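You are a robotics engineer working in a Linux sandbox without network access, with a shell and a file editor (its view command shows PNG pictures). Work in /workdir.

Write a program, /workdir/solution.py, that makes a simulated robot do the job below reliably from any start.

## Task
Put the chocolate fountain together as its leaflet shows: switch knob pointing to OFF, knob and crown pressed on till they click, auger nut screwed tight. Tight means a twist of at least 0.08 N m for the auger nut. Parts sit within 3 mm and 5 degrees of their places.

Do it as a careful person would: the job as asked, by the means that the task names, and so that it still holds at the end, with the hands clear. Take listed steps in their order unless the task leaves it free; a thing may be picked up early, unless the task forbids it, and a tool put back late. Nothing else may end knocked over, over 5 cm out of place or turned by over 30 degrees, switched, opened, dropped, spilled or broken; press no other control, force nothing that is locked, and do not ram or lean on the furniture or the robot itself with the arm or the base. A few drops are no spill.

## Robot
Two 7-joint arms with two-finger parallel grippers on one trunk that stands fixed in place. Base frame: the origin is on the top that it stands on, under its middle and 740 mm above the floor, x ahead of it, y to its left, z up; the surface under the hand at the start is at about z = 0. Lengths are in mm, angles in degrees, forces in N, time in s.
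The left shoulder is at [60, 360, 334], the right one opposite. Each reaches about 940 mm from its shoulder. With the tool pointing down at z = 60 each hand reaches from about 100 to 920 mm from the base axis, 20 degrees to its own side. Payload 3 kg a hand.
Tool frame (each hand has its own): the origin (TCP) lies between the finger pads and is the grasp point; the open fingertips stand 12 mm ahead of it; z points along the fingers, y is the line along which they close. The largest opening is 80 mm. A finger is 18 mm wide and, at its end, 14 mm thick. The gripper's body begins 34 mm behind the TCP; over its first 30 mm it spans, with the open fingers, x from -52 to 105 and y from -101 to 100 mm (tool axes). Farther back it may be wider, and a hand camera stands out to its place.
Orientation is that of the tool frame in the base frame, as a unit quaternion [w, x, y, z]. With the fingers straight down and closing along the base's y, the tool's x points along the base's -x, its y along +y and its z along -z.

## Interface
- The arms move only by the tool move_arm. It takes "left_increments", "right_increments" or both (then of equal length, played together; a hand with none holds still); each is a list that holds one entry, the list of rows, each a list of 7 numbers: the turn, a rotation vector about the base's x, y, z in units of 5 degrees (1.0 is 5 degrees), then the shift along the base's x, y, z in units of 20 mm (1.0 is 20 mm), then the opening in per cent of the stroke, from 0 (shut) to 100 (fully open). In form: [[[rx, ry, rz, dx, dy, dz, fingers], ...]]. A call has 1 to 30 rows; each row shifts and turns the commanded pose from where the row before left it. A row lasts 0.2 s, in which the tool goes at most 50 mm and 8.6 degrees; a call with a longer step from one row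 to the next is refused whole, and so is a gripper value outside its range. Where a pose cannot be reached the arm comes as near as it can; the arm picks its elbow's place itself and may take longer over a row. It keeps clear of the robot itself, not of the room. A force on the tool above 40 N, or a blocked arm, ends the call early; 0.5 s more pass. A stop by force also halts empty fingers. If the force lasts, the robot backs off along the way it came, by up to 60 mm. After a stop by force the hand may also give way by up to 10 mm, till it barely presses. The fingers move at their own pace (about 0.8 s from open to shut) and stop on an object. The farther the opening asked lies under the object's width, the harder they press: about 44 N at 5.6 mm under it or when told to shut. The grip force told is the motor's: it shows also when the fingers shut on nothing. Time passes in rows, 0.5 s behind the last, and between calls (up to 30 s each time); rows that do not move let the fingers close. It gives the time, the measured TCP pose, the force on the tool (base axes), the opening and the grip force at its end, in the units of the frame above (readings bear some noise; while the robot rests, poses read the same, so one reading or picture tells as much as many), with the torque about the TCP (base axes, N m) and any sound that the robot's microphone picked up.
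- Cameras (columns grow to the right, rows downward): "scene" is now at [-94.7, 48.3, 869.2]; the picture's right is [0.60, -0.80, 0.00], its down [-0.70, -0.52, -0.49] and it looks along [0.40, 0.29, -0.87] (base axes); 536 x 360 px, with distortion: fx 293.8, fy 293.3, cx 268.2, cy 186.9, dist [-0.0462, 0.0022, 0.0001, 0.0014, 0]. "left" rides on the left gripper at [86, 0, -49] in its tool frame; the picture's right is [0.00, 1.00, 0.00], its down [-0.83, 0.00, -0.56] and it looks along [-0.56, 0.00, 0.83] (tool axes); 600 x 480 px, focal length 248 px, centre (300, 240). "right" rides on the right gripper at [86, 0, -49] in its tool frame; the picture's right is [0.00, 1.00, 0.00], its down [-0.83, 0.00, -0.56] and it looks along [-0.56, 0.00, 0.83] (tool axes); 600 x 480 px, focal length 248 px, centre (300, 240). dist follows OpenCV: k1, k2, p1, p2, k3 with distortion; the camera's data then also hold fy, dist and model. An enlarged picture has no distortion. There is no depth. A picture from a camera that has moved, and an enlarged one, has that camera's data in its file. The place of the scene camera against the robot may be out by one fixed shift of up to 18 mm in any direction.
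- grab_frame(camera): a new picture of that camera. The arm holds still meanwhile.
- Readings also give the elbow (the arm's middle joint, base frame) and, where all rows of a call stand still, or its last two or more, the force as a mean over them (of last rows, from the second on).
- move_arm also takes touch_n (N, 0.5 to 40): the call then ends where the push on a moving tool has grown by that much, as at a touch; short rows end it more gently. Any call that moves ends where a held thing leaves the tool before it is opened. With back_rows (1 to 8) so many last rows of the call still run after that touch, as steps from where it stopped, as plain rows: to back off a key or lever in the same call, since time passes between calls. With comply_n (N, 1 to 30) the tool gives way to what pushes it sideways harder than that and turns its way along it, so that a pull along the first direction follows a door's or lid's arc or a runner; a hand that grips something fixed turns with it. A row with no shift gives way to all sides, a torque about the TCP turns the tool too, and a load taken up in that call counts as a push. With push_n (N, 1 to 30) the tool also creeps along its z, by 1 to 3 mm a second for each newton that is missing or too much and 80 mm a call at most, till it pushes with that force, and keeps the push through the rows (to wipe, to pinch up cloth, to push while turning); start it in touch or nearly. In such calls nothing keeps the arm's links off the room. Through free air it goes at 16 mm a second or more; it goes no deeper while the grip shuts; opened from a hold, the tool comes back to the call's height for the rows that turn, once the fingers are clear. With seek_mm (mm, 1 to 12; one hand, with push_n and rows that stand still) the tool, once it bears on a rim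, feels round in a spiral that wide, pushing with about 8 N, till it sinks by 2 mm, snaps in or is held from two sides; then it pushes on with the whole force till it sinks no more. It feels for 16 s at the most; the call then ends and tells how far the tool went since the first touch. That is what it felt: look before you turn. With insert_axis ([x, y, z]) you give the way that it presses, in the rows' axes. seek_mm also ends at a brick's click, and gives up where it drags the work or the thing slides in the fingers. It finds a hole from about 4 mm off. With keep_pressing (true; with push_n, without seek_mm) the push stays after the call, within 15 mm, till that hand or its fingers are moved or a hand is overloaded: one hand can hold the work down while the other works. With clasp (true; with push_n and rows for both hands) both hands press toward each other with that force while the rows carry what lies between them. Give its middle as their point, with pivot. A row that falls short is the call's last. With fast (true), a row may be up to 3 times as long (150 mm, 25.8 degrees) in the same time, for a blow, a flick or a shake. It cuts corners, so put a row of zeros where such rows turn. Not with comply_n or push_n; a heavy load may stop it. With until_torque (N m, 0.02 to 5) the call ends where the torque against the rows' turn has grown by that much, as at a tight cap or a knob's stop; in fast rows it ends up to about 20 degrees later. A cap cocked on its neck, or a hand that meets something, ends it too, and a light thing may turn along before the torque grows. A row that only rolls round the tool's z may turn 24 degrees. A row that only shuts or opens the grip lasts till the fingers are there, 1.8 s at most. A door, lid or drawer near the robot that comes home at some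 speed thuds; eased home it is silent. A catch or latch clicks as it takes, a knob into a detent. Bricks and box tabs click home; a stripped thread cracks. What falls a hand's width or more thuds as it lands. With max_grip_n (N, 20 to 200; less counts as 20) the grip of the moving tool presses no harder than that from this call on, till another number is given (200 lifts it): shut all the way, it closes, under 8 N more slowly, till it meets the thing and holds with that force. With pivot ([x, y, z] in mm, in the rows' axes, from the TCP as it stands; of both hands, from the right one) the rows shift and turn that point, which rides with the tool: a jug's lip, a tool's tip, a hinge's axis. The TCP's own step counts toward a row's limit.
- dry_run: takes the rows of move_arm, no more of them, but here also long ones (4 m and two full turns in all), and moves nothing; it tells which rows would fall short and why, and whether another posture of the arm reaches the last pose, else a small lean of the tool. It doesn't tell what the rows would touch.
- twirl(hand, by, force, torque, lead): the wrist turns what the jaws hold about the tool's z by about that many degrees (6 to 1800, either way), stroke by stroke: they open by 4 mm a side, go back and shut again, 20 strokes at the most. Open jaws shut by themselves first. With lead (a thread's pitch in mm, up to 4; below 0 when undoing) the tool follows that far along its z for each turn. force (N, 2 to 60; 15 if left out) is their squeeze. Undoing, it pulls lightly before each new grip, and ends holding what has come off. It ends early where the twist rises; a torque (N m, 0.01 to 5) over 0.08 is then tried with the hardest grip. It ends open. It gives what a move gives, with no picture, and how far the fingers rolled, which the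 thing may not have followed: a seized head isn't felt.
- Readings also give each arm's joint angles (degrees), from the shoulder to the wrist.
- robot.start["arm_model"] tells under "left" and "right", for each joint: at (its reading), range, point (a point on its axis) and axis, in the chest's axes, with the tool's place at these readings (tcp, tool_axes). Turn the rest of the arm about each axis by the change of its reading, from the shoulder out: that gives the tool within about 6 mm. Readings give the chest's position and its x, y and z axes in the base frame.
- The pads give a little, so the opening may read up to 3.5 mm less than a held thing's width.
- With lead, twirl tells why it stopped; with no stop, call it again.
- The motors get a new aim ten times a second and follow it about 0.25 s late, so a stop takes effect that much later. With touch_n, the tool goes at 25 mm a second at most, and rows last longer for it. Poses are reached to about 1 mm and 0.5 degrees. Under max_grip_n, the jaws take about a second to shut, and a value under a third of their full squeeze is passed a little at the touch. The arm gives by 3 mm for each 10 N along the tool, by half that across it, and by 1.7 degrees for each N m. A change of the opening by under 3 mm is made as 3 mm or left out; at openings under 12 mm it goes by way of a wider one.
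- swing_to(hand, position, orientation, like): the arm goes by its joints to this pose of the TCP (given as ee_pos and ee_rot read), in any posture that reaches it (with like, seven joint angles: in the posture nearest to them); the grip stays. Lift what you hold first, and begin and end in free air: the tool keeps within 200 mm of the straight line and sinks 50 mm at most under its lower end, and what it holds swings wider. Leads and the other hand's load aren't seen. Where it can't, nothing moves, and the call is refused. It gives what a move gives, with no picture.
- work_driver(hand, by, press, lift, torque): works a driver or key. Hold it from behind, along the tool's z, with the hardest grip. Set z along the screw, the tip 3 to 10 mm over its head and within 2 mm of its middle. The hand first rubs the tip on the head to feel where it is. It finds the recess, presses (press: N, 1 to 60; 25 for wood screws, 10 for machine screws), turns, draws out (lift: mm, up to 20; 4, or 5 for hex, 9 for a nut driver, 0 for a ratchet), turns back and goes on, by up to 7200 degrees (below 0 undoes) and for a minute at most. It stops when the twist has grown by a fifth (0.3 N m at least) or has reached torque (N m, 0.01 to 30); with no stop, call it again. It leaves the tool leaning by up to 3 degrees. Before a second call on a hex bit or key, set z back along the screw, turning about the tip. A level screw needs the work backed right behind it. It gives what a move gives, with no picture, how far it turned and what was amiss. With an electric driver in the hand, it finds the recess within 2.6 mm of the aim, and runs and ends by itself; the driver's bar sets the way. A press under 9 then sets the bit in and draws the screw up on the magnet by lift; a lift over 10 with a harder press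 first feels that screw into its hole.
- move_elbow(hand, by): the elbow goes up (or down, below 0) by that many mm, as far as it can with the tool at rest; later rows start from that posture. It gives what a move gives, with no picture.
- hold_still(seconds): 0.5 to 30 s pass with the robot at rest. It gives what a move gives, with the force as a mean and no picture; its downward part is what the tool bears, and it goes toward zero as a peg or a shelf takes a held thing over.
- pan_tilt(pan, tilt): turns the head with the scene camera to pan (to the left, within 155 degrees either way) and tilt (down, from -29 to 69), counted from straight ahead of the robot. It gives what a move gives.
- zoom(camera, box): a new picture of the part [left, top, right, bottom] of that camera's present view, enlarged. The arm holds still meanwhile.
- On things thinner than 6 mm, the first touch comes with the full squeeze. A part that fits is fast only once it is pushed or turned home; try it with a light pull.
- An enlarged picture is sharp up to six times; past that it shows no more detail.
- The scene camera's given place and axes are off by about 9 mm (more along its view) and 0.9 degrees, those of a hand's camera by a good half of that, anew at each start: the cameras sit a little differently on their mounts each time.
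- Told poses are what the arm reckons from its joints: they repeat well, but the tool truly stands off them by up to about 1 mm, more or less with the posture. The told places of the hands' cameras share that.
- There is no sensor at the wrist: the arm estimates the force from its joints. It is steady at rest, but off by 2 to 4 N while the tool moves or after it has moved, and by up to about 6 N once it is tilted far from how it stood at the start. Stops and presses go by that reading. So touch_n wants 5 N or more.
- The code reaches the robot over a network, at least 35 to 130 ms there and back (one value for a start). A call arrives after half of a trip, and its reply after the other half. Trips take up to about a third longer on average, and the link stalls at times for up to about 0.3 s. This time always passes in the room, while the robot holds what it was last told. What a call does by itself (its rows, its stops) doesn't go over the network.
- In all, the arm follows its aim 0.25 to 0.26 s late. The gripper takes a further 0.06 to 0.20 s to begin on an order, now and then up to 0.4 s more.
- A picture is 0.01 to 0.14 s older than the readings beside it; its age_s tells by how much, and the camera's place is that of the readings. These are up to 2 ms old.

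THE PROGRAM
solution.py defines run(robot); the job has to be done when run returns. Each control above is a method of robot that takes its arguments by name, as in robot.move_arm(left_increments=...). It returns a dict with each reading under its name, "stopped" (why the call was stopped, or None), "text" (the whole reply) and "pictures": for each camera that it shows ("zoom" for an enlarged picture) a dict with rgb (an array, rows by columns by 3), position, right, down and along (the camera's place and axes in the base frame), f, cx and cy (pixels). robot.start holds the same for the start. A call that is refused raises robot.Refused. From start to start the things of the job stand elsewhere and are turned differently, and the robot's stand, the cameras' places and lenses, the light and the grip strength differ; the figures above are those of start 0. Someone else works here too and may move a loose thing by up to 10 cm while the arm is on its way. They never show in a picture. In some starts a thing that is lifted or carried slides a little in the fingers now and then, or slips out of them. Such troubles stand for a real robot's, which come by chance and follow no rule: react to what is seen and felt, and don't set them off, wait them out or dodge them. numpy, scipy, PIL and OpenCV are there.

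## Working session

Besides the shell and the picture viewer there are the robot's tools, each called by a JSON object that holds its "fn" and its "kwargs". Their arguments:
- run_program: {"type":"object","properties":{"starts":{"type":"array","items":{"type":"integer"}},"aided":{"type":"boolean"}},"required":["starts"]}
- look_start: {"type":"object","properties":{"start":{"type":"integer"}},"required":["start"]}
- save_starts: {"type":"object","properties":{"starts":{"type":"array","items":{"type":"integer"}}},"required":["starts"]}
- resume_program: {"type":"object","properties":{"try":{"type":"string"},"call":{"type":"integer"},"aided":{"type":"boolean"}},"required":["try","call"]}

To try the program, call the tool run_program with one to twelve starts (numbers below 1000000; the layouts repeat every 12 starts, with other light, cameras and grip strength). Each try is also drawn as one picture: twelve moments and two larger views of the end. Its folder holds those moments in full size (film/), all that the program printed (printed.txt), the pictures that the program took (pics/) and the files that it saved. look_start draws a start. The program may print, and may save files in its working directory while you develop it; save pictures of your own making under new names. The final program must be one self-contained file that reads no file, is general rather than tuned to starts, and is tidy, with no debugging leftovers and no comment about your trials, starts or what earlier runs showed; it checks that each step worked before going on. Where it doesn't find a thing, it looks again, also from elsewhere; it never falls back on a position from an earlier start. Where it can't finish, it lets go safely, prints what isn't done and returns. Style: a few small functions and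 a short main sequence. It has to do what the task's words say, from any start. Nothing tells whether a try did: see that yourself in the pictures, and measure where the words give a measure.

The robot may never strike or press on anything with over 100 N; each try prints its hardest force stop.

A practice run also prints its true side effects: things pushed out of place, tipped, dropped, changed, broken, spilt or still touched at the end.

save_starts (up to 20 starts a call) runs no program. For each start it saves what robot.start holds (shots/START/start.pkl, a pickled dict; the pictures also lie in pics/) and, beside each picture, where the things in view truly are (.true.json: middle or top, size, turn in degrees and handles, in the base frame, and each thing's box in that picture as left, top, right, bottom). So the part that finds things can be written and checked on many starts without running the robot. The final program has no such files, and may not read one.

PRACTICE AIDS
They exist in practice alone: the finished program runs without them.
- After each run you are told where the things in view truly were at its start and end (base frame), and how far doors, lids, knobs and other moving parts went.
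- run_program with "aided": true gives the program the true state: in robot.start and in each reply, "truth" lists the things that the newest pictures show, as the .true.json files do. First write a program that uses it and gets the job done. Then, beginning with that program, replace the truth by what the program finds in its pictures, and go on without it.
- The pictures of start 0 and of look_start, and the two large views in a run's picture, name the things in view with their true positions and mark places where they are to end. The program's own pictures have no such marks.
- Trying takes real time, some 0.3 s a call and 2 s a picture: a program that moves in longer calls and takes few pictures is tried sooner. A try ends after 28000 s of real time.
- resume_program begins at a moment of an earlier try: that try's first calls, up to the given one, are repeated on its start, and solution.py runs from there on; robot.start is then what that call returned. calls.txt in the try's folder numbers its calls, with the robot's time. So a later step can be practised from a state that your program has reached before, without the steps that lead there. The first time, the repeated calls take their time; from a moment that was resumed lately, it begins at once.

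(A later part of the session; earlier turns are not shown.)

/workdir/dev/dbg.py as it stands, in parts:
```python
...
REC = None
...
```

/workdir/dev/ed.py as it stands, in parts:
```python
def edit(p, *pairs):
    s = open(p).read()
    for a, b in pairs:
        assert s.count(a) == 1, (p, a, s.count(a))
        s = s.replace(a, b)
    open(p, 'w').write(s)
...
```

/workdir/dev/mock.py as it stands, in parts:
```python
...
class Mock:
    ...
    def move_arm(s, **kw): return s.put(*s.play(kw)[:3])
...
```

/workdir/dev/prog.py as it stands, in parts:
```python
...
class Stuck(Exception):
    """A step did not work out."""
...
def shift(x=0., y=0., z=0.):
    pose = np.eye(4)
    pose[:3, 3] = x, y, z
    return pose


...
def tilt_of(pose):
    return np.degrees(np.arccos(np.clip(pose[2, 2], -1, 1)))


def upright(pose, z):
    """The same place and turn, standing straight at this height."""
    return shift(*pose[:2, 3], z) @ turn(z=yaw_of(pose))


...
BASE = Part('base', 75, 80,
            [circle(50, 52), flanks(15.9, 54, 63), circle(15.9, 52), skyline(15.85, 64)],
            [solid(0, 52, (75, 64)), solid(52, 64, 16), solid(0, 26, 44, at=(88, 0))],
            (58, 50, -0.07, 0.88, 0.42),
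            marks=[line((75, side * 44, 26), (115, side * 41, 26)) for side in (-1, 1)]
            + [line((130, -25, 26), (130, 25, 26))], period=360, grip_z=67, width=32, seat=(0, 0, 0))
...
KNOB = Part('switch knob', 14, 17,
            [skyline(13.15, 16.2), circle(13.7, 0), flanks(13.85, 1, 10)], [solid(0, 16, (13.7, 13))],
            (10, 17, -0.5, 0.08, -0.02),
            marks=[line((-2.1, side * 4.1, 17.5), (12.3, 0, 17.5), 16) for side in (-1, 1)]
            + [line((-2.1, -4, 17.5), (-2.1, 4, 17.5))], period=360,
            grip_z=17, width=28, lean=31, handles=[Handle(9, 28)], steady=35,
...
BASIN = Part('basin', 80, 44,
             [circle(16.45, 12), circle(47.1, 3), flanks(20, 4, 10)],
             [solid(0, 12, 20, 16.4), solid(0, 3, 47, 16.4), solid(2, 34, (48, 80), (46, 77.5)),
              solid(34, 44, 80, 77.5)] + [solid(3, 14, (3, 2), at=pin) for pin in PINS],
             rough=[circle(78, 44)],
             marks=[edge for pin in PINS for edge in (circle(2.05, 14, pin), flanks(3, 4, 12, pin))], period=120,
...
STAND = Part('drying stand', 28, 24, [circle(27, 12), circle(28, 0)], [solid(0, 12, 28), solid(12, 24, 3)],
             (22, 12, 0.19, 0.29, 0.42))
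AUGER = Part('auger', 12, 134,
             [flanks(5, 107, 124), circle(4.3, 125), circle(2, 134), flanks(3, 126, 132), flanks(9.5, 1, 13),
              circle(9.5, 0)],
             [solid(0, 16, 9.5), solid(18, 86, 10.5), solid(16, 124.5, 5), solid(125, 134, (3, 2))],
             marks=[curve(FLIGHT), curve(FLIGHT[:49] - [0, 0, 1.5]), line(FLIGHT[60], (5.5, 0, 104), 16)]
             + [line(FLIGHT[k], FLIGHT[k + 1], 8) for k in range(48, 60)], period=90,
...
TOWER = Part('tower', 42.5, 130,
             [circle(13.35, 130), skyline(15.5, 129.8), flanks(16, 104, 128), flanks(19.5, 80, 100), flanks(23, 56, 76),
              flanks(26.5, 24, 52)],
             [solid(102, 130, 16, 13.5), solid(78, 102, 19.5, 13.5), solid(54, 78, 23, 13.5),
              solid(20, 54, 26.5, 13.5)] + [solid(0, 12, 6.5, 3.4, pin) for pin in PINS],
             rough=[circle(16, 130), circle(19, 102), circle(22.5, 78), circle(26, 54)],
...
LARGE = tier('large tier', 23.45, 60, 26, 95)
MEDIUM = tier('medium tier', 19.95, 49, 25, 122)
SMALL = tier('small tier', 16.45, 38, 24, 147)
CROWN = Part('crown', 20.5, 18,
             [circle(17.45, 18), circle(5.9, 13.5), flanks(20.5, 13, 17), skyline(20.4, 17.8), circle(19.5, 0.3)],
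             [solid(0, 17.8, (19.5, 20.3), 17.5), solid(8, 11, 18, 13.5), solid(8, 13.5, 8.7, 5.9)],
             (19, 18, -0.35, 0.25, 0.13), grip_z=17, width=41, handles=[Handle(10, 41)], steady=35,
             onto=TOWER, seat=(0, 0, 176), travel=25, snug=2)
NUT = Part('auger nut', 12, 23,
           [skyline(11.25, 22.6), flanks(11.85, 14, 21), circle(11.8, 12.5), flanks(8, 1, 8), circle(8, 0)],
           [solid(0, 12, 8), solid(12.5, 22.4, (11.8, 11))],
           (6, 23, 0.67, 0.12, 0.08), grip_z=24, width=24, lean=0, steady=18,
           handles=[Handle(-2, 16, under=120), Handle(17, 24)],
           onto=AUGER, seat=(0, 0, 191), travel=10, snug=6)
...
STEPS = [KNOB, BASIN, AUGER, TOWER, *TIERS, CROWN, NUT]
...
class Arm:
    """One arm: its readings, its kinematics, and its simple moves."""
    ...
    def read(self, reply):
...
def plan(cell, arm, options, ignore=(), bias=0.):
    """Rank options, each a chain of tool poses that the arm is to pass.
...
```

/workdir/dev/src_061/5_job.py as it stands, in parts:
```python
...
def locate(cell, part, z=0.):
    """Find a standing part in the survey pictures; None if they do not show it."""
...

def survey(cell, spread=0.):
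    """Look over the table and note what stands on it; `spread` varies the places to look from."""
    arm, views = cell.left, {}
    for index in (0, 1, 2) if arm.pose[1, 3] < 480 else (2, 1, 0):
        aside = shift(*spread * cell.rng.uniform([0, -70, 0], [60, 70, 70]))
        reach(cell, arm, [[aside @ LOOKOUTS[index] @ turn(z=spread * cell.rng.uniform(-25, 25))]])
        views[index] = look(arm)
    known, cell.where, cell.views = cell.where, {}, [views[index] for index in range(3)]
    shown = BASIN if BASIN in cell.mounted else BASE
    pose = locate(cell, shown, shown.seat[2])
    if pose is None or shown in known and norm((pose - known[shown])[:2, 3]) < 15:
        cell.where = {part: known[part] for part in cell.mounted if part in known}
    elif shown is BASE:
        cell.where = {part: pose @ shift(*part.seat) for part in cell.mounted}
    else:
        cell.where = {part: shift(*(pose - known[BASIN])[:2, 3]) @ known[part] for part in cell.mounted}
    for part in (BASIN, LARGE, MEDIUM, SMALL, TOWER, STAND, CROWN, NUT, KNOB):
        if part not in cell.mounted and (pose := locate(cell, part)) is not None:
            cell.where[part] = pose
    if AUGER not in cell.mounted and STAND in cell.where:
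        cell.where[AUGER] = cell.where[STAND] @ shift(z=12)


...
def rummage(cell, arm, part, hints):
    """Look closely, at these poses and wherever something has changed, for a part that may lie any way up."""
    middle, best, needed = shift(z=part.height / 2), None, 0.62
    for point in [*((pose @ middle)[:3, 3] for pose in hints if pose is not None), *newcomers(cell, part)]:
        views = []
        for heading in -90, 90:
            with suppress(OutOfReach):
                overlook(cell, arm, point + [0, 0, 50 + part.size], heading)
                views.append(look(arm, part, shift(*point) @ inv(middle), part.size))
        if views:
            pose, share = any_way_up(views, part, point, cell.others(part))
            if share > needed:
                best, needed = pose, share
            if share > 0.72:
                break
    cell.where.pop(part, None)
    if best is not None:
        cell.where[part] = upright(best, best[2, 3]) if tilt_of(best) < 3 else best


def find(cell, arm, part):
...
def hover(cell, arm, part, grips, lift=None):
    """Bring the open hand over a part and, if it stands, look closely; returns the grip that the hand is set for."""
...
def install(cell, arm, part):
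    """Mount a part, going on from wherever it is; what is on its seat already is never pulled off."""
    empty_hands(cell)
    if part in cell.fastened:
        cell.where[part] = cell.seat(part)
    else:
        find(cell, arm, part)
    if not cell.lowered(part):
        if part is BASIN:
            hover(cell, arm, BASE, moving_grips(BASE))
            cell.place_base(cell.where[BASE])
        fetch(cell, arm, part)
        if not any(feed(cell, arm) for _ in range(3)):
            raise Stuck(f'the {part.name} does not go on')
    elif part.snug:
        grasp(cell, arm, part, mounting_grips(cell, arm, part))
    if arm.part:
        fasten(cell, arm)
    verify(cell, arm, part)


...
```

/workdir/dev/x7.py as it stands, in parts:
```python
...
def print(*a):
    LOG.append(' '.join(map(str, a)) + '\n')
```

```bash
cd /workdir && grep -n "" runs/061_start153/log.txt | sed -n '30,90p' | cut -c1-260
```

```text
30:[91] t=133.4 move_arm stopped=None z=[278.9, 482.0, 46.1] F=[-5.2, 0.2, 14.9] gap=26.4 {'heard': 'snap'}
31:[96] t=137.7 fit#34 switch knob at [276.45 481.42  26.77] yaw 178.2 tilt 0.0 moved [-0.33  0.    0.77] [ 0.    0.   -0.49] share 0.96 (0.2s)
32:TRUE switch knob [277.0, 482.0, 35.0] [26.0, 43.0] yaw -92.0 tilt 0
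33:=== checkpoint switch_knob_done after call 96 t=137.7
34:TRUE basin [385.0, 692.0, 22.0] [0.0, 44.0] yaw -68.0 tilt 0
35:   survey: {'base': [379, 479], 'basin': [385, 692]} missing []
36:[116] t=164.1 reach [379. 479. 117.] lean 8 q [-10.  -5. -10. 162.  -3.  31.  -4.] plan-q [-10.  -0.  11.  -0.   1.   0.  -1.] err 0.4/0.2 (2.2s)
37:[117] t=164.1 fit#44 base at [378.72 479.27   0.28] yaw 179.2 tilt 0.0 moved [-0.22  0.13  0.28] [0.   0.   0.29] share 0.97 (0.7s)
38:[120] t=168.1 reach [386. 692.  82.] lean 8 q [-26.  18. -18. 139.   5.  32. -26.] plan-q [-20.  -1.  18.   0. -11.  -0.   8.] err 0.5/0.1 (2.3s)
39:[121] t=168.1 fit#45 basin at [385.06 691.87  -0.06] yaw 81.7 tilt 0.0 moved [-0.02  0.1  -0.06] [  0.     0.   120.01] share 0.96 (0.5s)
40:[123] t=170.5 reach [386. 692.  81.] lean 8 q [-26.  18. -18. 139.   5.  32. -26.] plan-q [-20.  -1.  18.   0. -11.  -0.   8.] err 0.3/0.1 (2.0s)
41:[124] t=170.5 fit#46 basin at [385.07 691.52   0.01] yaw 81.8 tilt 0.0 moved [ 0.02 -0.35  0.01] [0.   0.   0.04] share 0.96 (0.2s)
42:=== checkpoint basin_held after call 128 t=179.0
43:[129] t=179.0 fit#47 basin HELD at [385.21 691.65  64.73] yaw 81.7 tilt 0.1 moved [ 0.67 -0.19  0.27] [-0.02 -0.1  -0.13] share 0.88 (0.8s)
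44:[129] t=179.0 fit#48 basin HELD at [385.23 691.66  64.75] yaw 81.7 tilt 0.1 moved [ 0.68 -0.18  0.29] [ 0.07 -0.19 -0.12] share 0.87 (0.5s)
45:[131] t=182.1 move_arm stopped=stopped in row 8 (left hand): the held thing left the tool z=[378.1, 479.7, 135.5] F=[-0.9, 1.7, -2.9] gap=14.2 {}
46:Trouble: the basin slipped out of the fingers.
47:TRUE basin [374.0, 470.0, 84.0] [39.0, 130.0] yaw 168.0 tilt 14
48:[150] t=211.1 any_way_up basin from [423.48 298.    22.  ] middle [483.54 311.69  90.94] axis [-0.93 -0.03 -0.37] tilt 112 share 0.41 (52s)
49:TRUE basin [374.0, 470.0, 84.0] [39.0, 130.0] yaw 168.0 tilt 14
50:[157] t=248.0 any_way_up basin from [348. 478.  12.] middle [374.   469.15  84.04] axis [-0.11 -0.22  0.97] tilt 14 share 0.88 (48s)
51:TRUE basin [374.0, 470.0, 84.0] [39.0, 130.0] yaw 168.0 tilt 14
52:TRUE basin [374.0, 470.0, 84.0] [39.0, 130.0] yaw 168.0 tilt 14
53:   survey: {'base': [379, 479], 'basin': [376, 474]} missing ['large tier']
54:Trouble: the left arm cannot reach the place.
55:TRUE basin [374.0, 470.0, 84.0] [39.0, 130.0] yaw 168.0 tilt 14
56:[177] t=298.0 any_way_up basin from [374.   469.15  84.04] middle [373.74 469.03  83.7 ] axis [-0.11 -0.21  0.97] tilt 14 share 0.91 (35s)
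57:TRUE basin [374.0, 470.0, 84.0] [39.0, 130.0] yaw 168.0 tilt 14
58:TRUE basin [374.0, 470.0, 84.0] [39.0, 130.0] yaw 168.0 tilt 14
59:   survey: {'base': [379, 479], 'basin': [376, 474]} missing ['large tier']
60:Trouble: the left arm cannot reach the place.
61:TRUE basin [374.0, 470.0, 84.0] [39.0, 130.0] yaw 168.0 tilt 14
62:[197] t=351.3 any_way_up basin from [373.74 469.03  83.7 ] middle [373.76 468.93  84.04] axis [-0.11 -0.22  0.97] tilt 14 share 0.90 (14s)
63:TRUE basin [374.0, 470.0, 84.0] [39.0, 130.0] yaw 168.0 tilt 14
64:TRUE basin [374.0, 470.0, 84.0] [39.0, 130.0] yaw 168.0 tilt 14
65:   survey: {'base': [379, 479], 'basin': [376, 474]} missing ['large tier']
66:Trouble: the left arm cannot reach the place.
67:TRUE basin [374.0, 470.0, 84.0] [39.0, 130.0] yaw 168.0 tilt 14
68:[217] t=396.6 any_way_up basin from [373.76 468.93  84.04] middle [373.83 468.88  84.2 ] axis [-0.11 -0.22  0.97] tilt 14 share 0.91 (40s)
69:TRUE basin [374.0, 470.0, 84.0] [39.0, 130.0] yaw 168.0 tilt 14
70:TRUE basin [374.0, 470.0, 84.0] [39.0, 130.0] yaw 168.0 tilt 14
71:   survey: {'base': [379, 479], 'basin': [376, 474]} missing ['large tier']
72:Trouble: the left arm cannot reach the place.
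73:TRUE basin [374.0, 470.0, 84.0] [39.0, 130.0] yaw 168.0 tilt 14
74:[237] t=443.2 any_way_up basin from [373.83 468.88  84.2 ] middle [373.9  469.06  83.8 ] axis [-0.11 -0.21  0.97] tilt 14 share 0.91 (29s)
75:TRUE basin [374.0, 470.0, 84.0] [39.0, 130.0] yaw 168.0 tilt 14
76:TRUE basin [374.0, 470.0, 84.0] [39.0, 130.0] yaw 168.0 tilt 14
77:   survey: {'base': [379, 479], 'basin': [376, 474]} missing ['large tier']
78:Trouble: the left arm cannot reach the place.
79:Not done: basin, auger, tower, large tier, medium tier, small tier, crown, auger nut
80:t 465.1 calls 240
```

View /workdir/runs/061_start153/film.png

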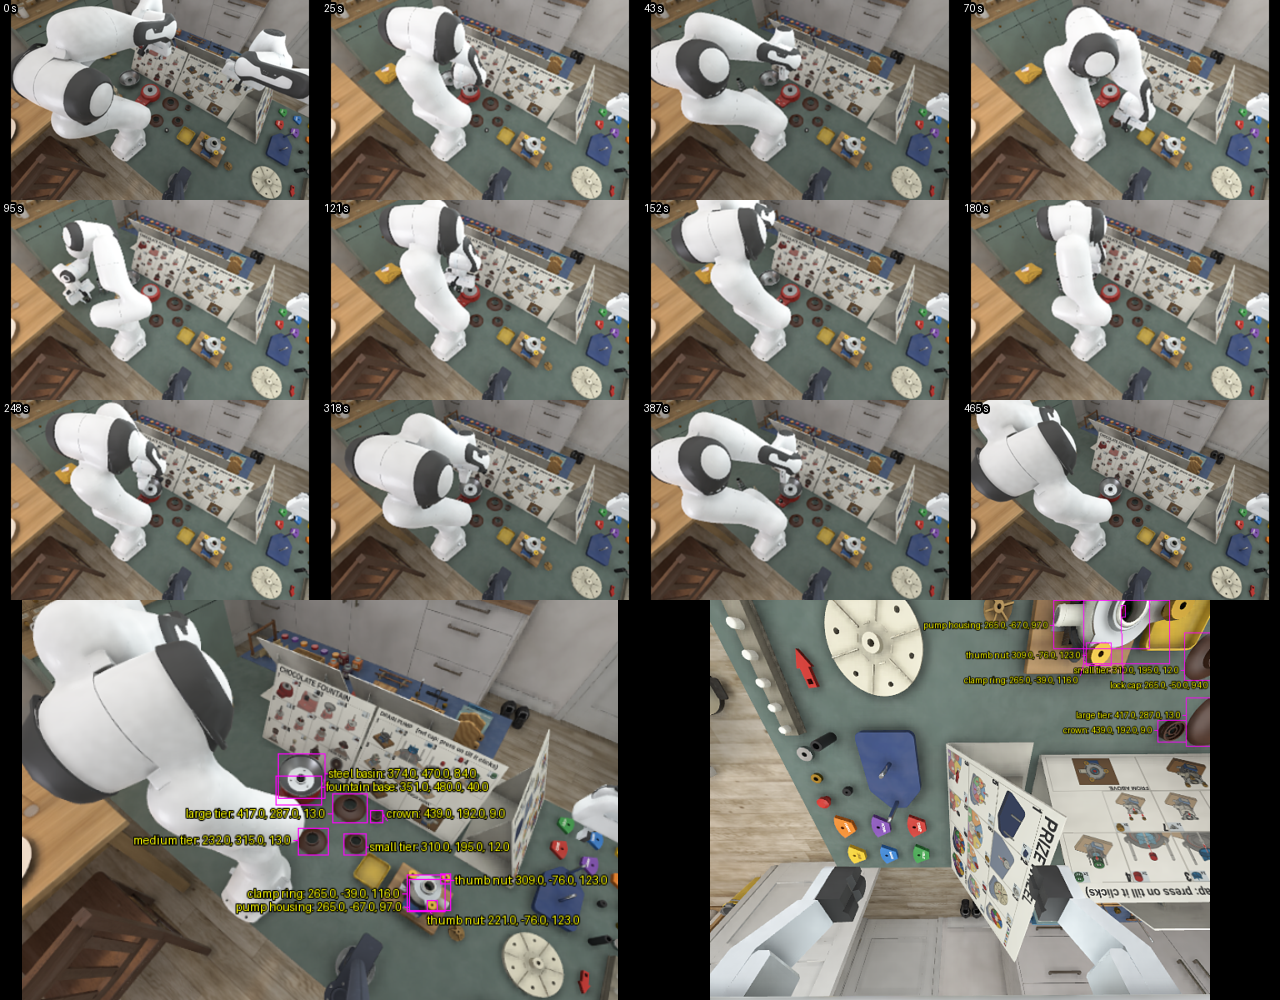

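```bash
cd /workdir && cat dev/x10.py; cat dev/ed.py; grep -h "Trouble\|INJECT" runs/05[0-8]*/log.txt | grep -i "basin" | sort | uniq -c | sort -rn | head -20; for s in 154 156 159; do grep -A3 "left the tool" runs/061_start$s/log.txt | cut -c1-200; done
```

```text
# practice only: lets go of the load at a random point of a carry, to exercise the recovery
_move, DROPPED = Arm.move, set()


def move(self, *path, speed=120., **options):
    if not hasattr(self, 'dice'):
        self.dice = np.random.default_rng(int(REC.start['pictures']['left']['rgb'].sum()))
        self.first = FIRST[self.dice.integers(len(FIRST))]
    part = self.part
    if part in STEPS[self.first:] and part.name in WHICH and np.ndim(speed) == 1 and part not in DROPPED:
        relay = abs(180 - tilt_of(self.pose)) > part.lean + 3
        if not relay or self.dice.uniform() < 0.5:
            DROPPED.add(part)
            rows = self.rows(path, speed)
            k = int(self.dice.integers(1, min(11, len(rows) - 1)))
            rows = rows[:k] + [r[:6] + [(part.width + 10) / 0.8] for r in rows[k:k + 3]]
            reply = self.read(self.robot.move_arm(left_increments=[rows]))
            print(f'INJECTED drop of {part.name} at row {k}: part near {(self.pose @ self.held)[:3, 3].round()} heard {reply.get("heard")}')
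            self.aim, self.part, self.opening = self.pose, None, part.width + 10
            raise Stuck(f'the {part.name} slipped out of the fingers')
    return _move(self, *path, speed=speed, **options)


Arm.move = move
FIRST = [0, 1, 2, 3, 3, 4]
WHICH = [p.name for p in STEPS]
def edit(p, *pairs):
    s = open(p).read()
    for a, b in pairs:
        assert s.count(a) == 1, (p, a, s.count(a))
        s = s.replace(a, b)
    open(p, 'w').write(s)
def between(p, a, b, new):
    s = open(p).read(); i = s.index(a); j = s.index(b, i); open(p, 'w').write(s[:i] + new + s[j:])
      5 Trouble: the basin slipped out of the fingers.
      1 Trouble: the basin is not where it was expected.
      1 INJECTED drop of basin at row 7: part near [361. 496. 117.] heard None
      1 INJECTED drop of basin at row 4: part near [362. 466. 118.] heard None
      1 INJECTED drop of basin at row 2: part near [396. 535. 108.] heard None
[263] t=395.9 move_arm stopped=stopped in row 6 (left hand): the held thing left the tool z=[167.4, 764.7, 62.1] F=[1.0, -1.3, -1.8] gap=20.3 {}
Trouble: the medium tier slipped out of the fingers.
TRUE medium tier [167.0, 765.0, 13.0] [0.0, 25.0] yaw -15.0 tilt 0
[282] t=426.6 any_way_up medium tier from [168.54 763.57  12.5 ] middle [167.65 764.79  12.11] axis [ 0. -0.  1.] tilt 0 share 0.97 (39s)
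[290] t=417.0 move_arm stopped=stopped in row 6 (left hand): the held thing left the tool z=[366.0, 611.7, 145.7] F=[0.4, 4.0, -1.0] gap=0.0 {}
Trouble: the medium tier slipped out of the fingers.
TRUE medium tier [356.0, 634.0, 13.0] [0.0, 25.0] yaw -16.0 tilt 0
[309] t=444.3 any_way_up medium tier from [355.46 632.42  12.5 ] middle [356.07 633.72  12.99] axis [ 0. -0.  1.] tilt 0 share 0.97 (28s)
[248] t=370.4 move_arm stopped=stopped in row 6 (left hand): the held thing left the tool z=[399.0, 310.9, 63.4] F=[-0.3, -1.5, -0.6] gap=18.4 {}
Trouble: the large tier slipped out of the fingers.
TRUE large tier [396.0, 312.0, 13.0] [0.0, 26.0] yaw -86.0 tilt 0
[267] t=400.6 any_way_up large tier from [394.51 310.74  13.  ] middle [395.42 311.82  12.6 ] axis [0. 0. 1.] tilt 0 share 0.97 (43s)
```

```bash
cd /workdir && for f in runs/0[4-6]*/log.txt; do awk -v f=$f '/left the tool/ {l=$0; getline; if ($0 ~ /slipped/) {split(l,a,"z="); split(a[2],b,"]"); getline t; print f, b[1], $0, t}}' $f; done | sed 's/runs\///; s/\/log.txt//; s/Trouble: the //; s/slipped out of the fingers.//' | grep -v "^04[1-9]\|^05[0-8]" | cut -c1-170 | tail -30; sed -n 305,312p src/5_job.py
```

```text
040_start49 [278.7, 720.7, 135.0 medium tier  TRUE medium tier [222.0, 757.0, 19.0] [-3.0, 40.0] yaw 41.0 tilt 7
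040_start55 [396.8, 590.4, 228.4 medium tier  TRUE medium tier [368.0, 637.0, 13.0] [0.0, 25.0] yaw -33.0 tilt 0
040_start58 [116.5, 757.8, 54.6 switch knob  TRUE switch knob [107.0, 750.0, 9.0] [0.0, 17.0] yaw 142.0 tilt 0
040_start59 [217.2, 759.2, 167.2 tower  TRUE tower [336.0, 738.0, 21.0] [-37.0, 78.0] yaw -117.0 tilt 98
060_start139 [314.4, 410.6, 96.0 switch knob  TRUE switch knob [298.0, 357.0, 9.0] [0.0, 17.0] yaw 5.0 tilt 0
060_start142 [166.7, 767.1, 62.1 medium tier  TRUE medium tier [166.0, 767.0, 13.0] [0.0, 25.0] yaw -7.0 tilt 0
060_start144 [124.8, 732.3, 126.0 switch knob  TRUE switch knob [105.0, 745.0, 9.0] [0.0, 17.0] yaw 23.0 tilt 0
060_start146 [385.0, 690.0, 73.4 basin  TRUE basin [386.0, 690.0, 22.0] [0.0, 44.0] yaw -65.0 tilt 0
060_start147 [131.3, 731.1, 159.5 tower  TRUE tower [129.0, 737.0, 65.0] [0.0, 130.0] yaw 1.0 tilt 0
060_start147 [345.8, 649.5, 122.1 medium tier  TRUE medium tier [333.0, 674.0, 13.0] [0.0, 25.0] yaw -22.0 tilt 0
060_start148 [384.2, 689.9, 51.4 basin  TRUE basin [384.0, 691.0, 22.0] [0.0, 44.0] yaw -65.0 tilt 0
061_start153 [378.1, 479.7, 135.5 basin  TRUE basin [374.0, 470.0, 84.0] [39.0, 130.0] yaw 168.0 tilt 14
061_start154 [167.4, 764.7, 62.1 medium tier  TRUE medium tier [167.0, 765.0, 13.0] [0.0, 25.0] yaw -15.0 tilt 0
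061_start156 [366.0, 611.7, 145.7 medium tier  TRUE medium tier [356.0, 634.0, 13.0] [0.0, 25.0] yaw -16.0 tilt 0
061_start159 [399.0, 310.9, 63.4 large tier  TRUE large tier [396.0, 312.0, 13.0] [0.0, 26.0] yaw -86.0 tilt 0
        return shift(z=part.seat[2] + part.travel + 20 - pose[2, 3])
    rise = part.height - part.grip_z + 37 + 1.5 * part.radius * (tilt_of(pose) > 30)
    if BASIN in cell.mounted and norm((pose - cell.where[BASIN])[:2, 3]) < BASIN.radius + part.radius:
        rise = max(rise, BASIN.seat[2] + BASIN.height + 15 + (resting(part, pose) - pose)[2, 3])
    ways = [(*polar(slant * rise, angle), rise) for slant in (0, 0.3, 0.6) for angle in range(0, 360, 45)]
    swept = apply(pose, part.rims) + np.linspace(np.multiply(ways, 0.1), ways, 12)[:, :, None]
    return shift(*ways[gaps_to(cell.others(part), swept).min(2).clip(0, 4).sum(0).argmax()])
```

```bash
cd /workdir && PYTHONPATH=dev python3 - <<'E'
from ed import *
edit('src/5_job.py',
('''def survey(cell, spread=0.):''', '''def take_stock(cell):
    """Note where the survey shows the parts whose places are not known."""
    for part in (BASIN, LARGE, MEDIUM, SMALL, TOWER, STAND, CROWN, NUT, KNOB):
        if part not in cell.where and (pose := locate(cell, part)) is not None:
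            cell.where[part] = pose
    if AUGER not in cell.where and STAND in cell.where:
        cell.where[AUGER] = cell.where[STAND] @ shift(z=12)


def survey(cell, spread=0.):'''),
('''    for part in (BASIN, LARGE, MEDIUM, SMALL, TOWER, STAND, CROWN, NUT, KNOB):
        if part not in cell.mounted and (pose := locate(cell, part)) is not None:
            cell.where[part] = pose
    if AUGER not in cell.mounted and STAND in cell.where:
        cell.where[AUGER] = cell.where[STAND] @ shift(z=12)
''', '''    take_stock(cell)
'''),
('''        cell.where[part] = upright(best, best[2, 3]) if tilt_of(best) < 3 else best
''', '''        cell.where[part] = upright(best, best[2, 3]) if tilt_of(best) < 3 else best
        take_stock(cell)
'''),
('''        if part is BASIN:
            hover(''', '''        if part is BASIN and norm((cell.where[BASIN] - cell.where[BASE])[:2, 3]) > 140:     # it does not cover the base
            hover('''))
E
awk 'length>120' src/*.py
cat > dev/x16.py <<'E'


# practice only: lets go of the load near the end of its way to the seat, to exercise the recovery
_move, DROPPED = Arm.move, set()


def move(self, *path, speed=120., **options):
    if not hasattr(self, 'dice'):
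        self.dice = np.random.default_rng(int(REC.start['pictures']['left']['rgb'].sum()))
        self.plan = {p: self.dice.choice(['carry', 'over', 'none'], p=ODDS.get(p, [0.25, 0.35, 0.4])) for p in STEPS}
    part, caller = self.part, sys._getframe(1).f_code.co_name
    carry = caller == 'reach' and sys._getframe(3).f_code.co_name == 'feed'
    mode = 'carry' if carry else 'over' if caller == 'feed' and speed == 60 else None
    if part and part not in DROPPED and mode == self.plan.get(part):
        DROPPED.add(part)
        rows = self.rows(path, speed)
        k = max(1, len(rows) - int(self.dice.integers(1, 5 if carry else len(rows))))
        for first in range(0, k, 25):
            some = rows[first:min(k, first + 25)]
            if first + 25 >= k:
                some = some + [r[:6] + [(part.width + 10) / 0.8] for r in (rows + [[0] * 7] * 3)[k:k + 3]]
            reply = self.read(self.robot.move_arm(left_increments=[some]))
        print(f'INJECTED drop of {part.name} at {mode} row {k}/{len(rows)}: part near {(self.pose @ self.held)[:3, 3].round()} heard {reply.get("heard")}')
        self.aim, self.part, self.opening = self.pose, None, part.width + 10
        raise Stuck(f'the {part.name} slipped out of the fingers')
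    return _move(self, *path, speed=speed, **options)


Arm.move = move
ODDS = {BASIN: [0.9, 0.1, 0.]}
E
dev/build.sh dev/dbg.py dev/x7.py dev/x16.py; cat dev/rec.py
```

```text
1769 solution.py
"""recovery digest of runs"""
import sys, re, glob
for r in sys.argv[1:]:
  for d in sorted(glob.glob(f'/workdir/runs/{r}*')):
    print('==', d.split('/')[-1]); out = []; last = None; on = False; lines = open(d + '/log.txt').read().split('\n')
    num = lambda s: ','.join(str(round(float(x))) for x in re.findall(r'-?\d+\.?\d*', s))
    for i, l in enumerate(lines):
        if m := re.match(r'INJECTED drop of (.*) at row.*near (\[.*\])', l): out.append(f'\nDROP {m[1]} @{num(m[2])}'); on = m[1]
        elif l.startswith('Trouble'):
            t = l[13:].replace('left arm cannot reach the place', 'REACH').replace('fingers met something beside the', 'MET').replace('is not where it was expected', 'LOST').replace('slipped out of the fingers', 'SLIP').replace('is not in the fingers as it was gripped', 'HOLD?')
            if not (on and 'SLIP' in t and out[-1].startswith('\nDROP')): out.append('T:' + t)
            on = True; last = None if 'SLIP' in t else last
        elif on and (m := re.match(r'TRUE (.*) (\[.*\]) \[.*yaw (\S+) tilt (\S+)', l)):
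            s = f'TRUE {m[1].split()[0]} {num(m[2])} tilt {m[4]}'
            if not last or max(abs(a - b) for a, b in zip(map(int, num(m[2]).split(',')), last)) > 4: out.append(s); last = list(map(int, num(m[2]).split(',')))
        elif m := re.match(r'.*any_way_up.* from (\[.*?\]) middle (\[.*?\]).* tilt (\S+) share (\S+)', l):
            out.append(f'awu({num(m[2])} t{m[3]} {m[4]})' if float(m[4]) > .5 else f'-{m[4][1:]}')
        elif 'checkpoint' in l and '_done' in l:
            if on: out.append('OK\n')
            on = False; last = None
        elif 'passed its limit' in l: out.append('40N!')
        elif 'Error' in l or 'REFUSED' in l: out.append(l[:150])
    print(' '.join(out).replace('\n \n', '\n').strip())
```

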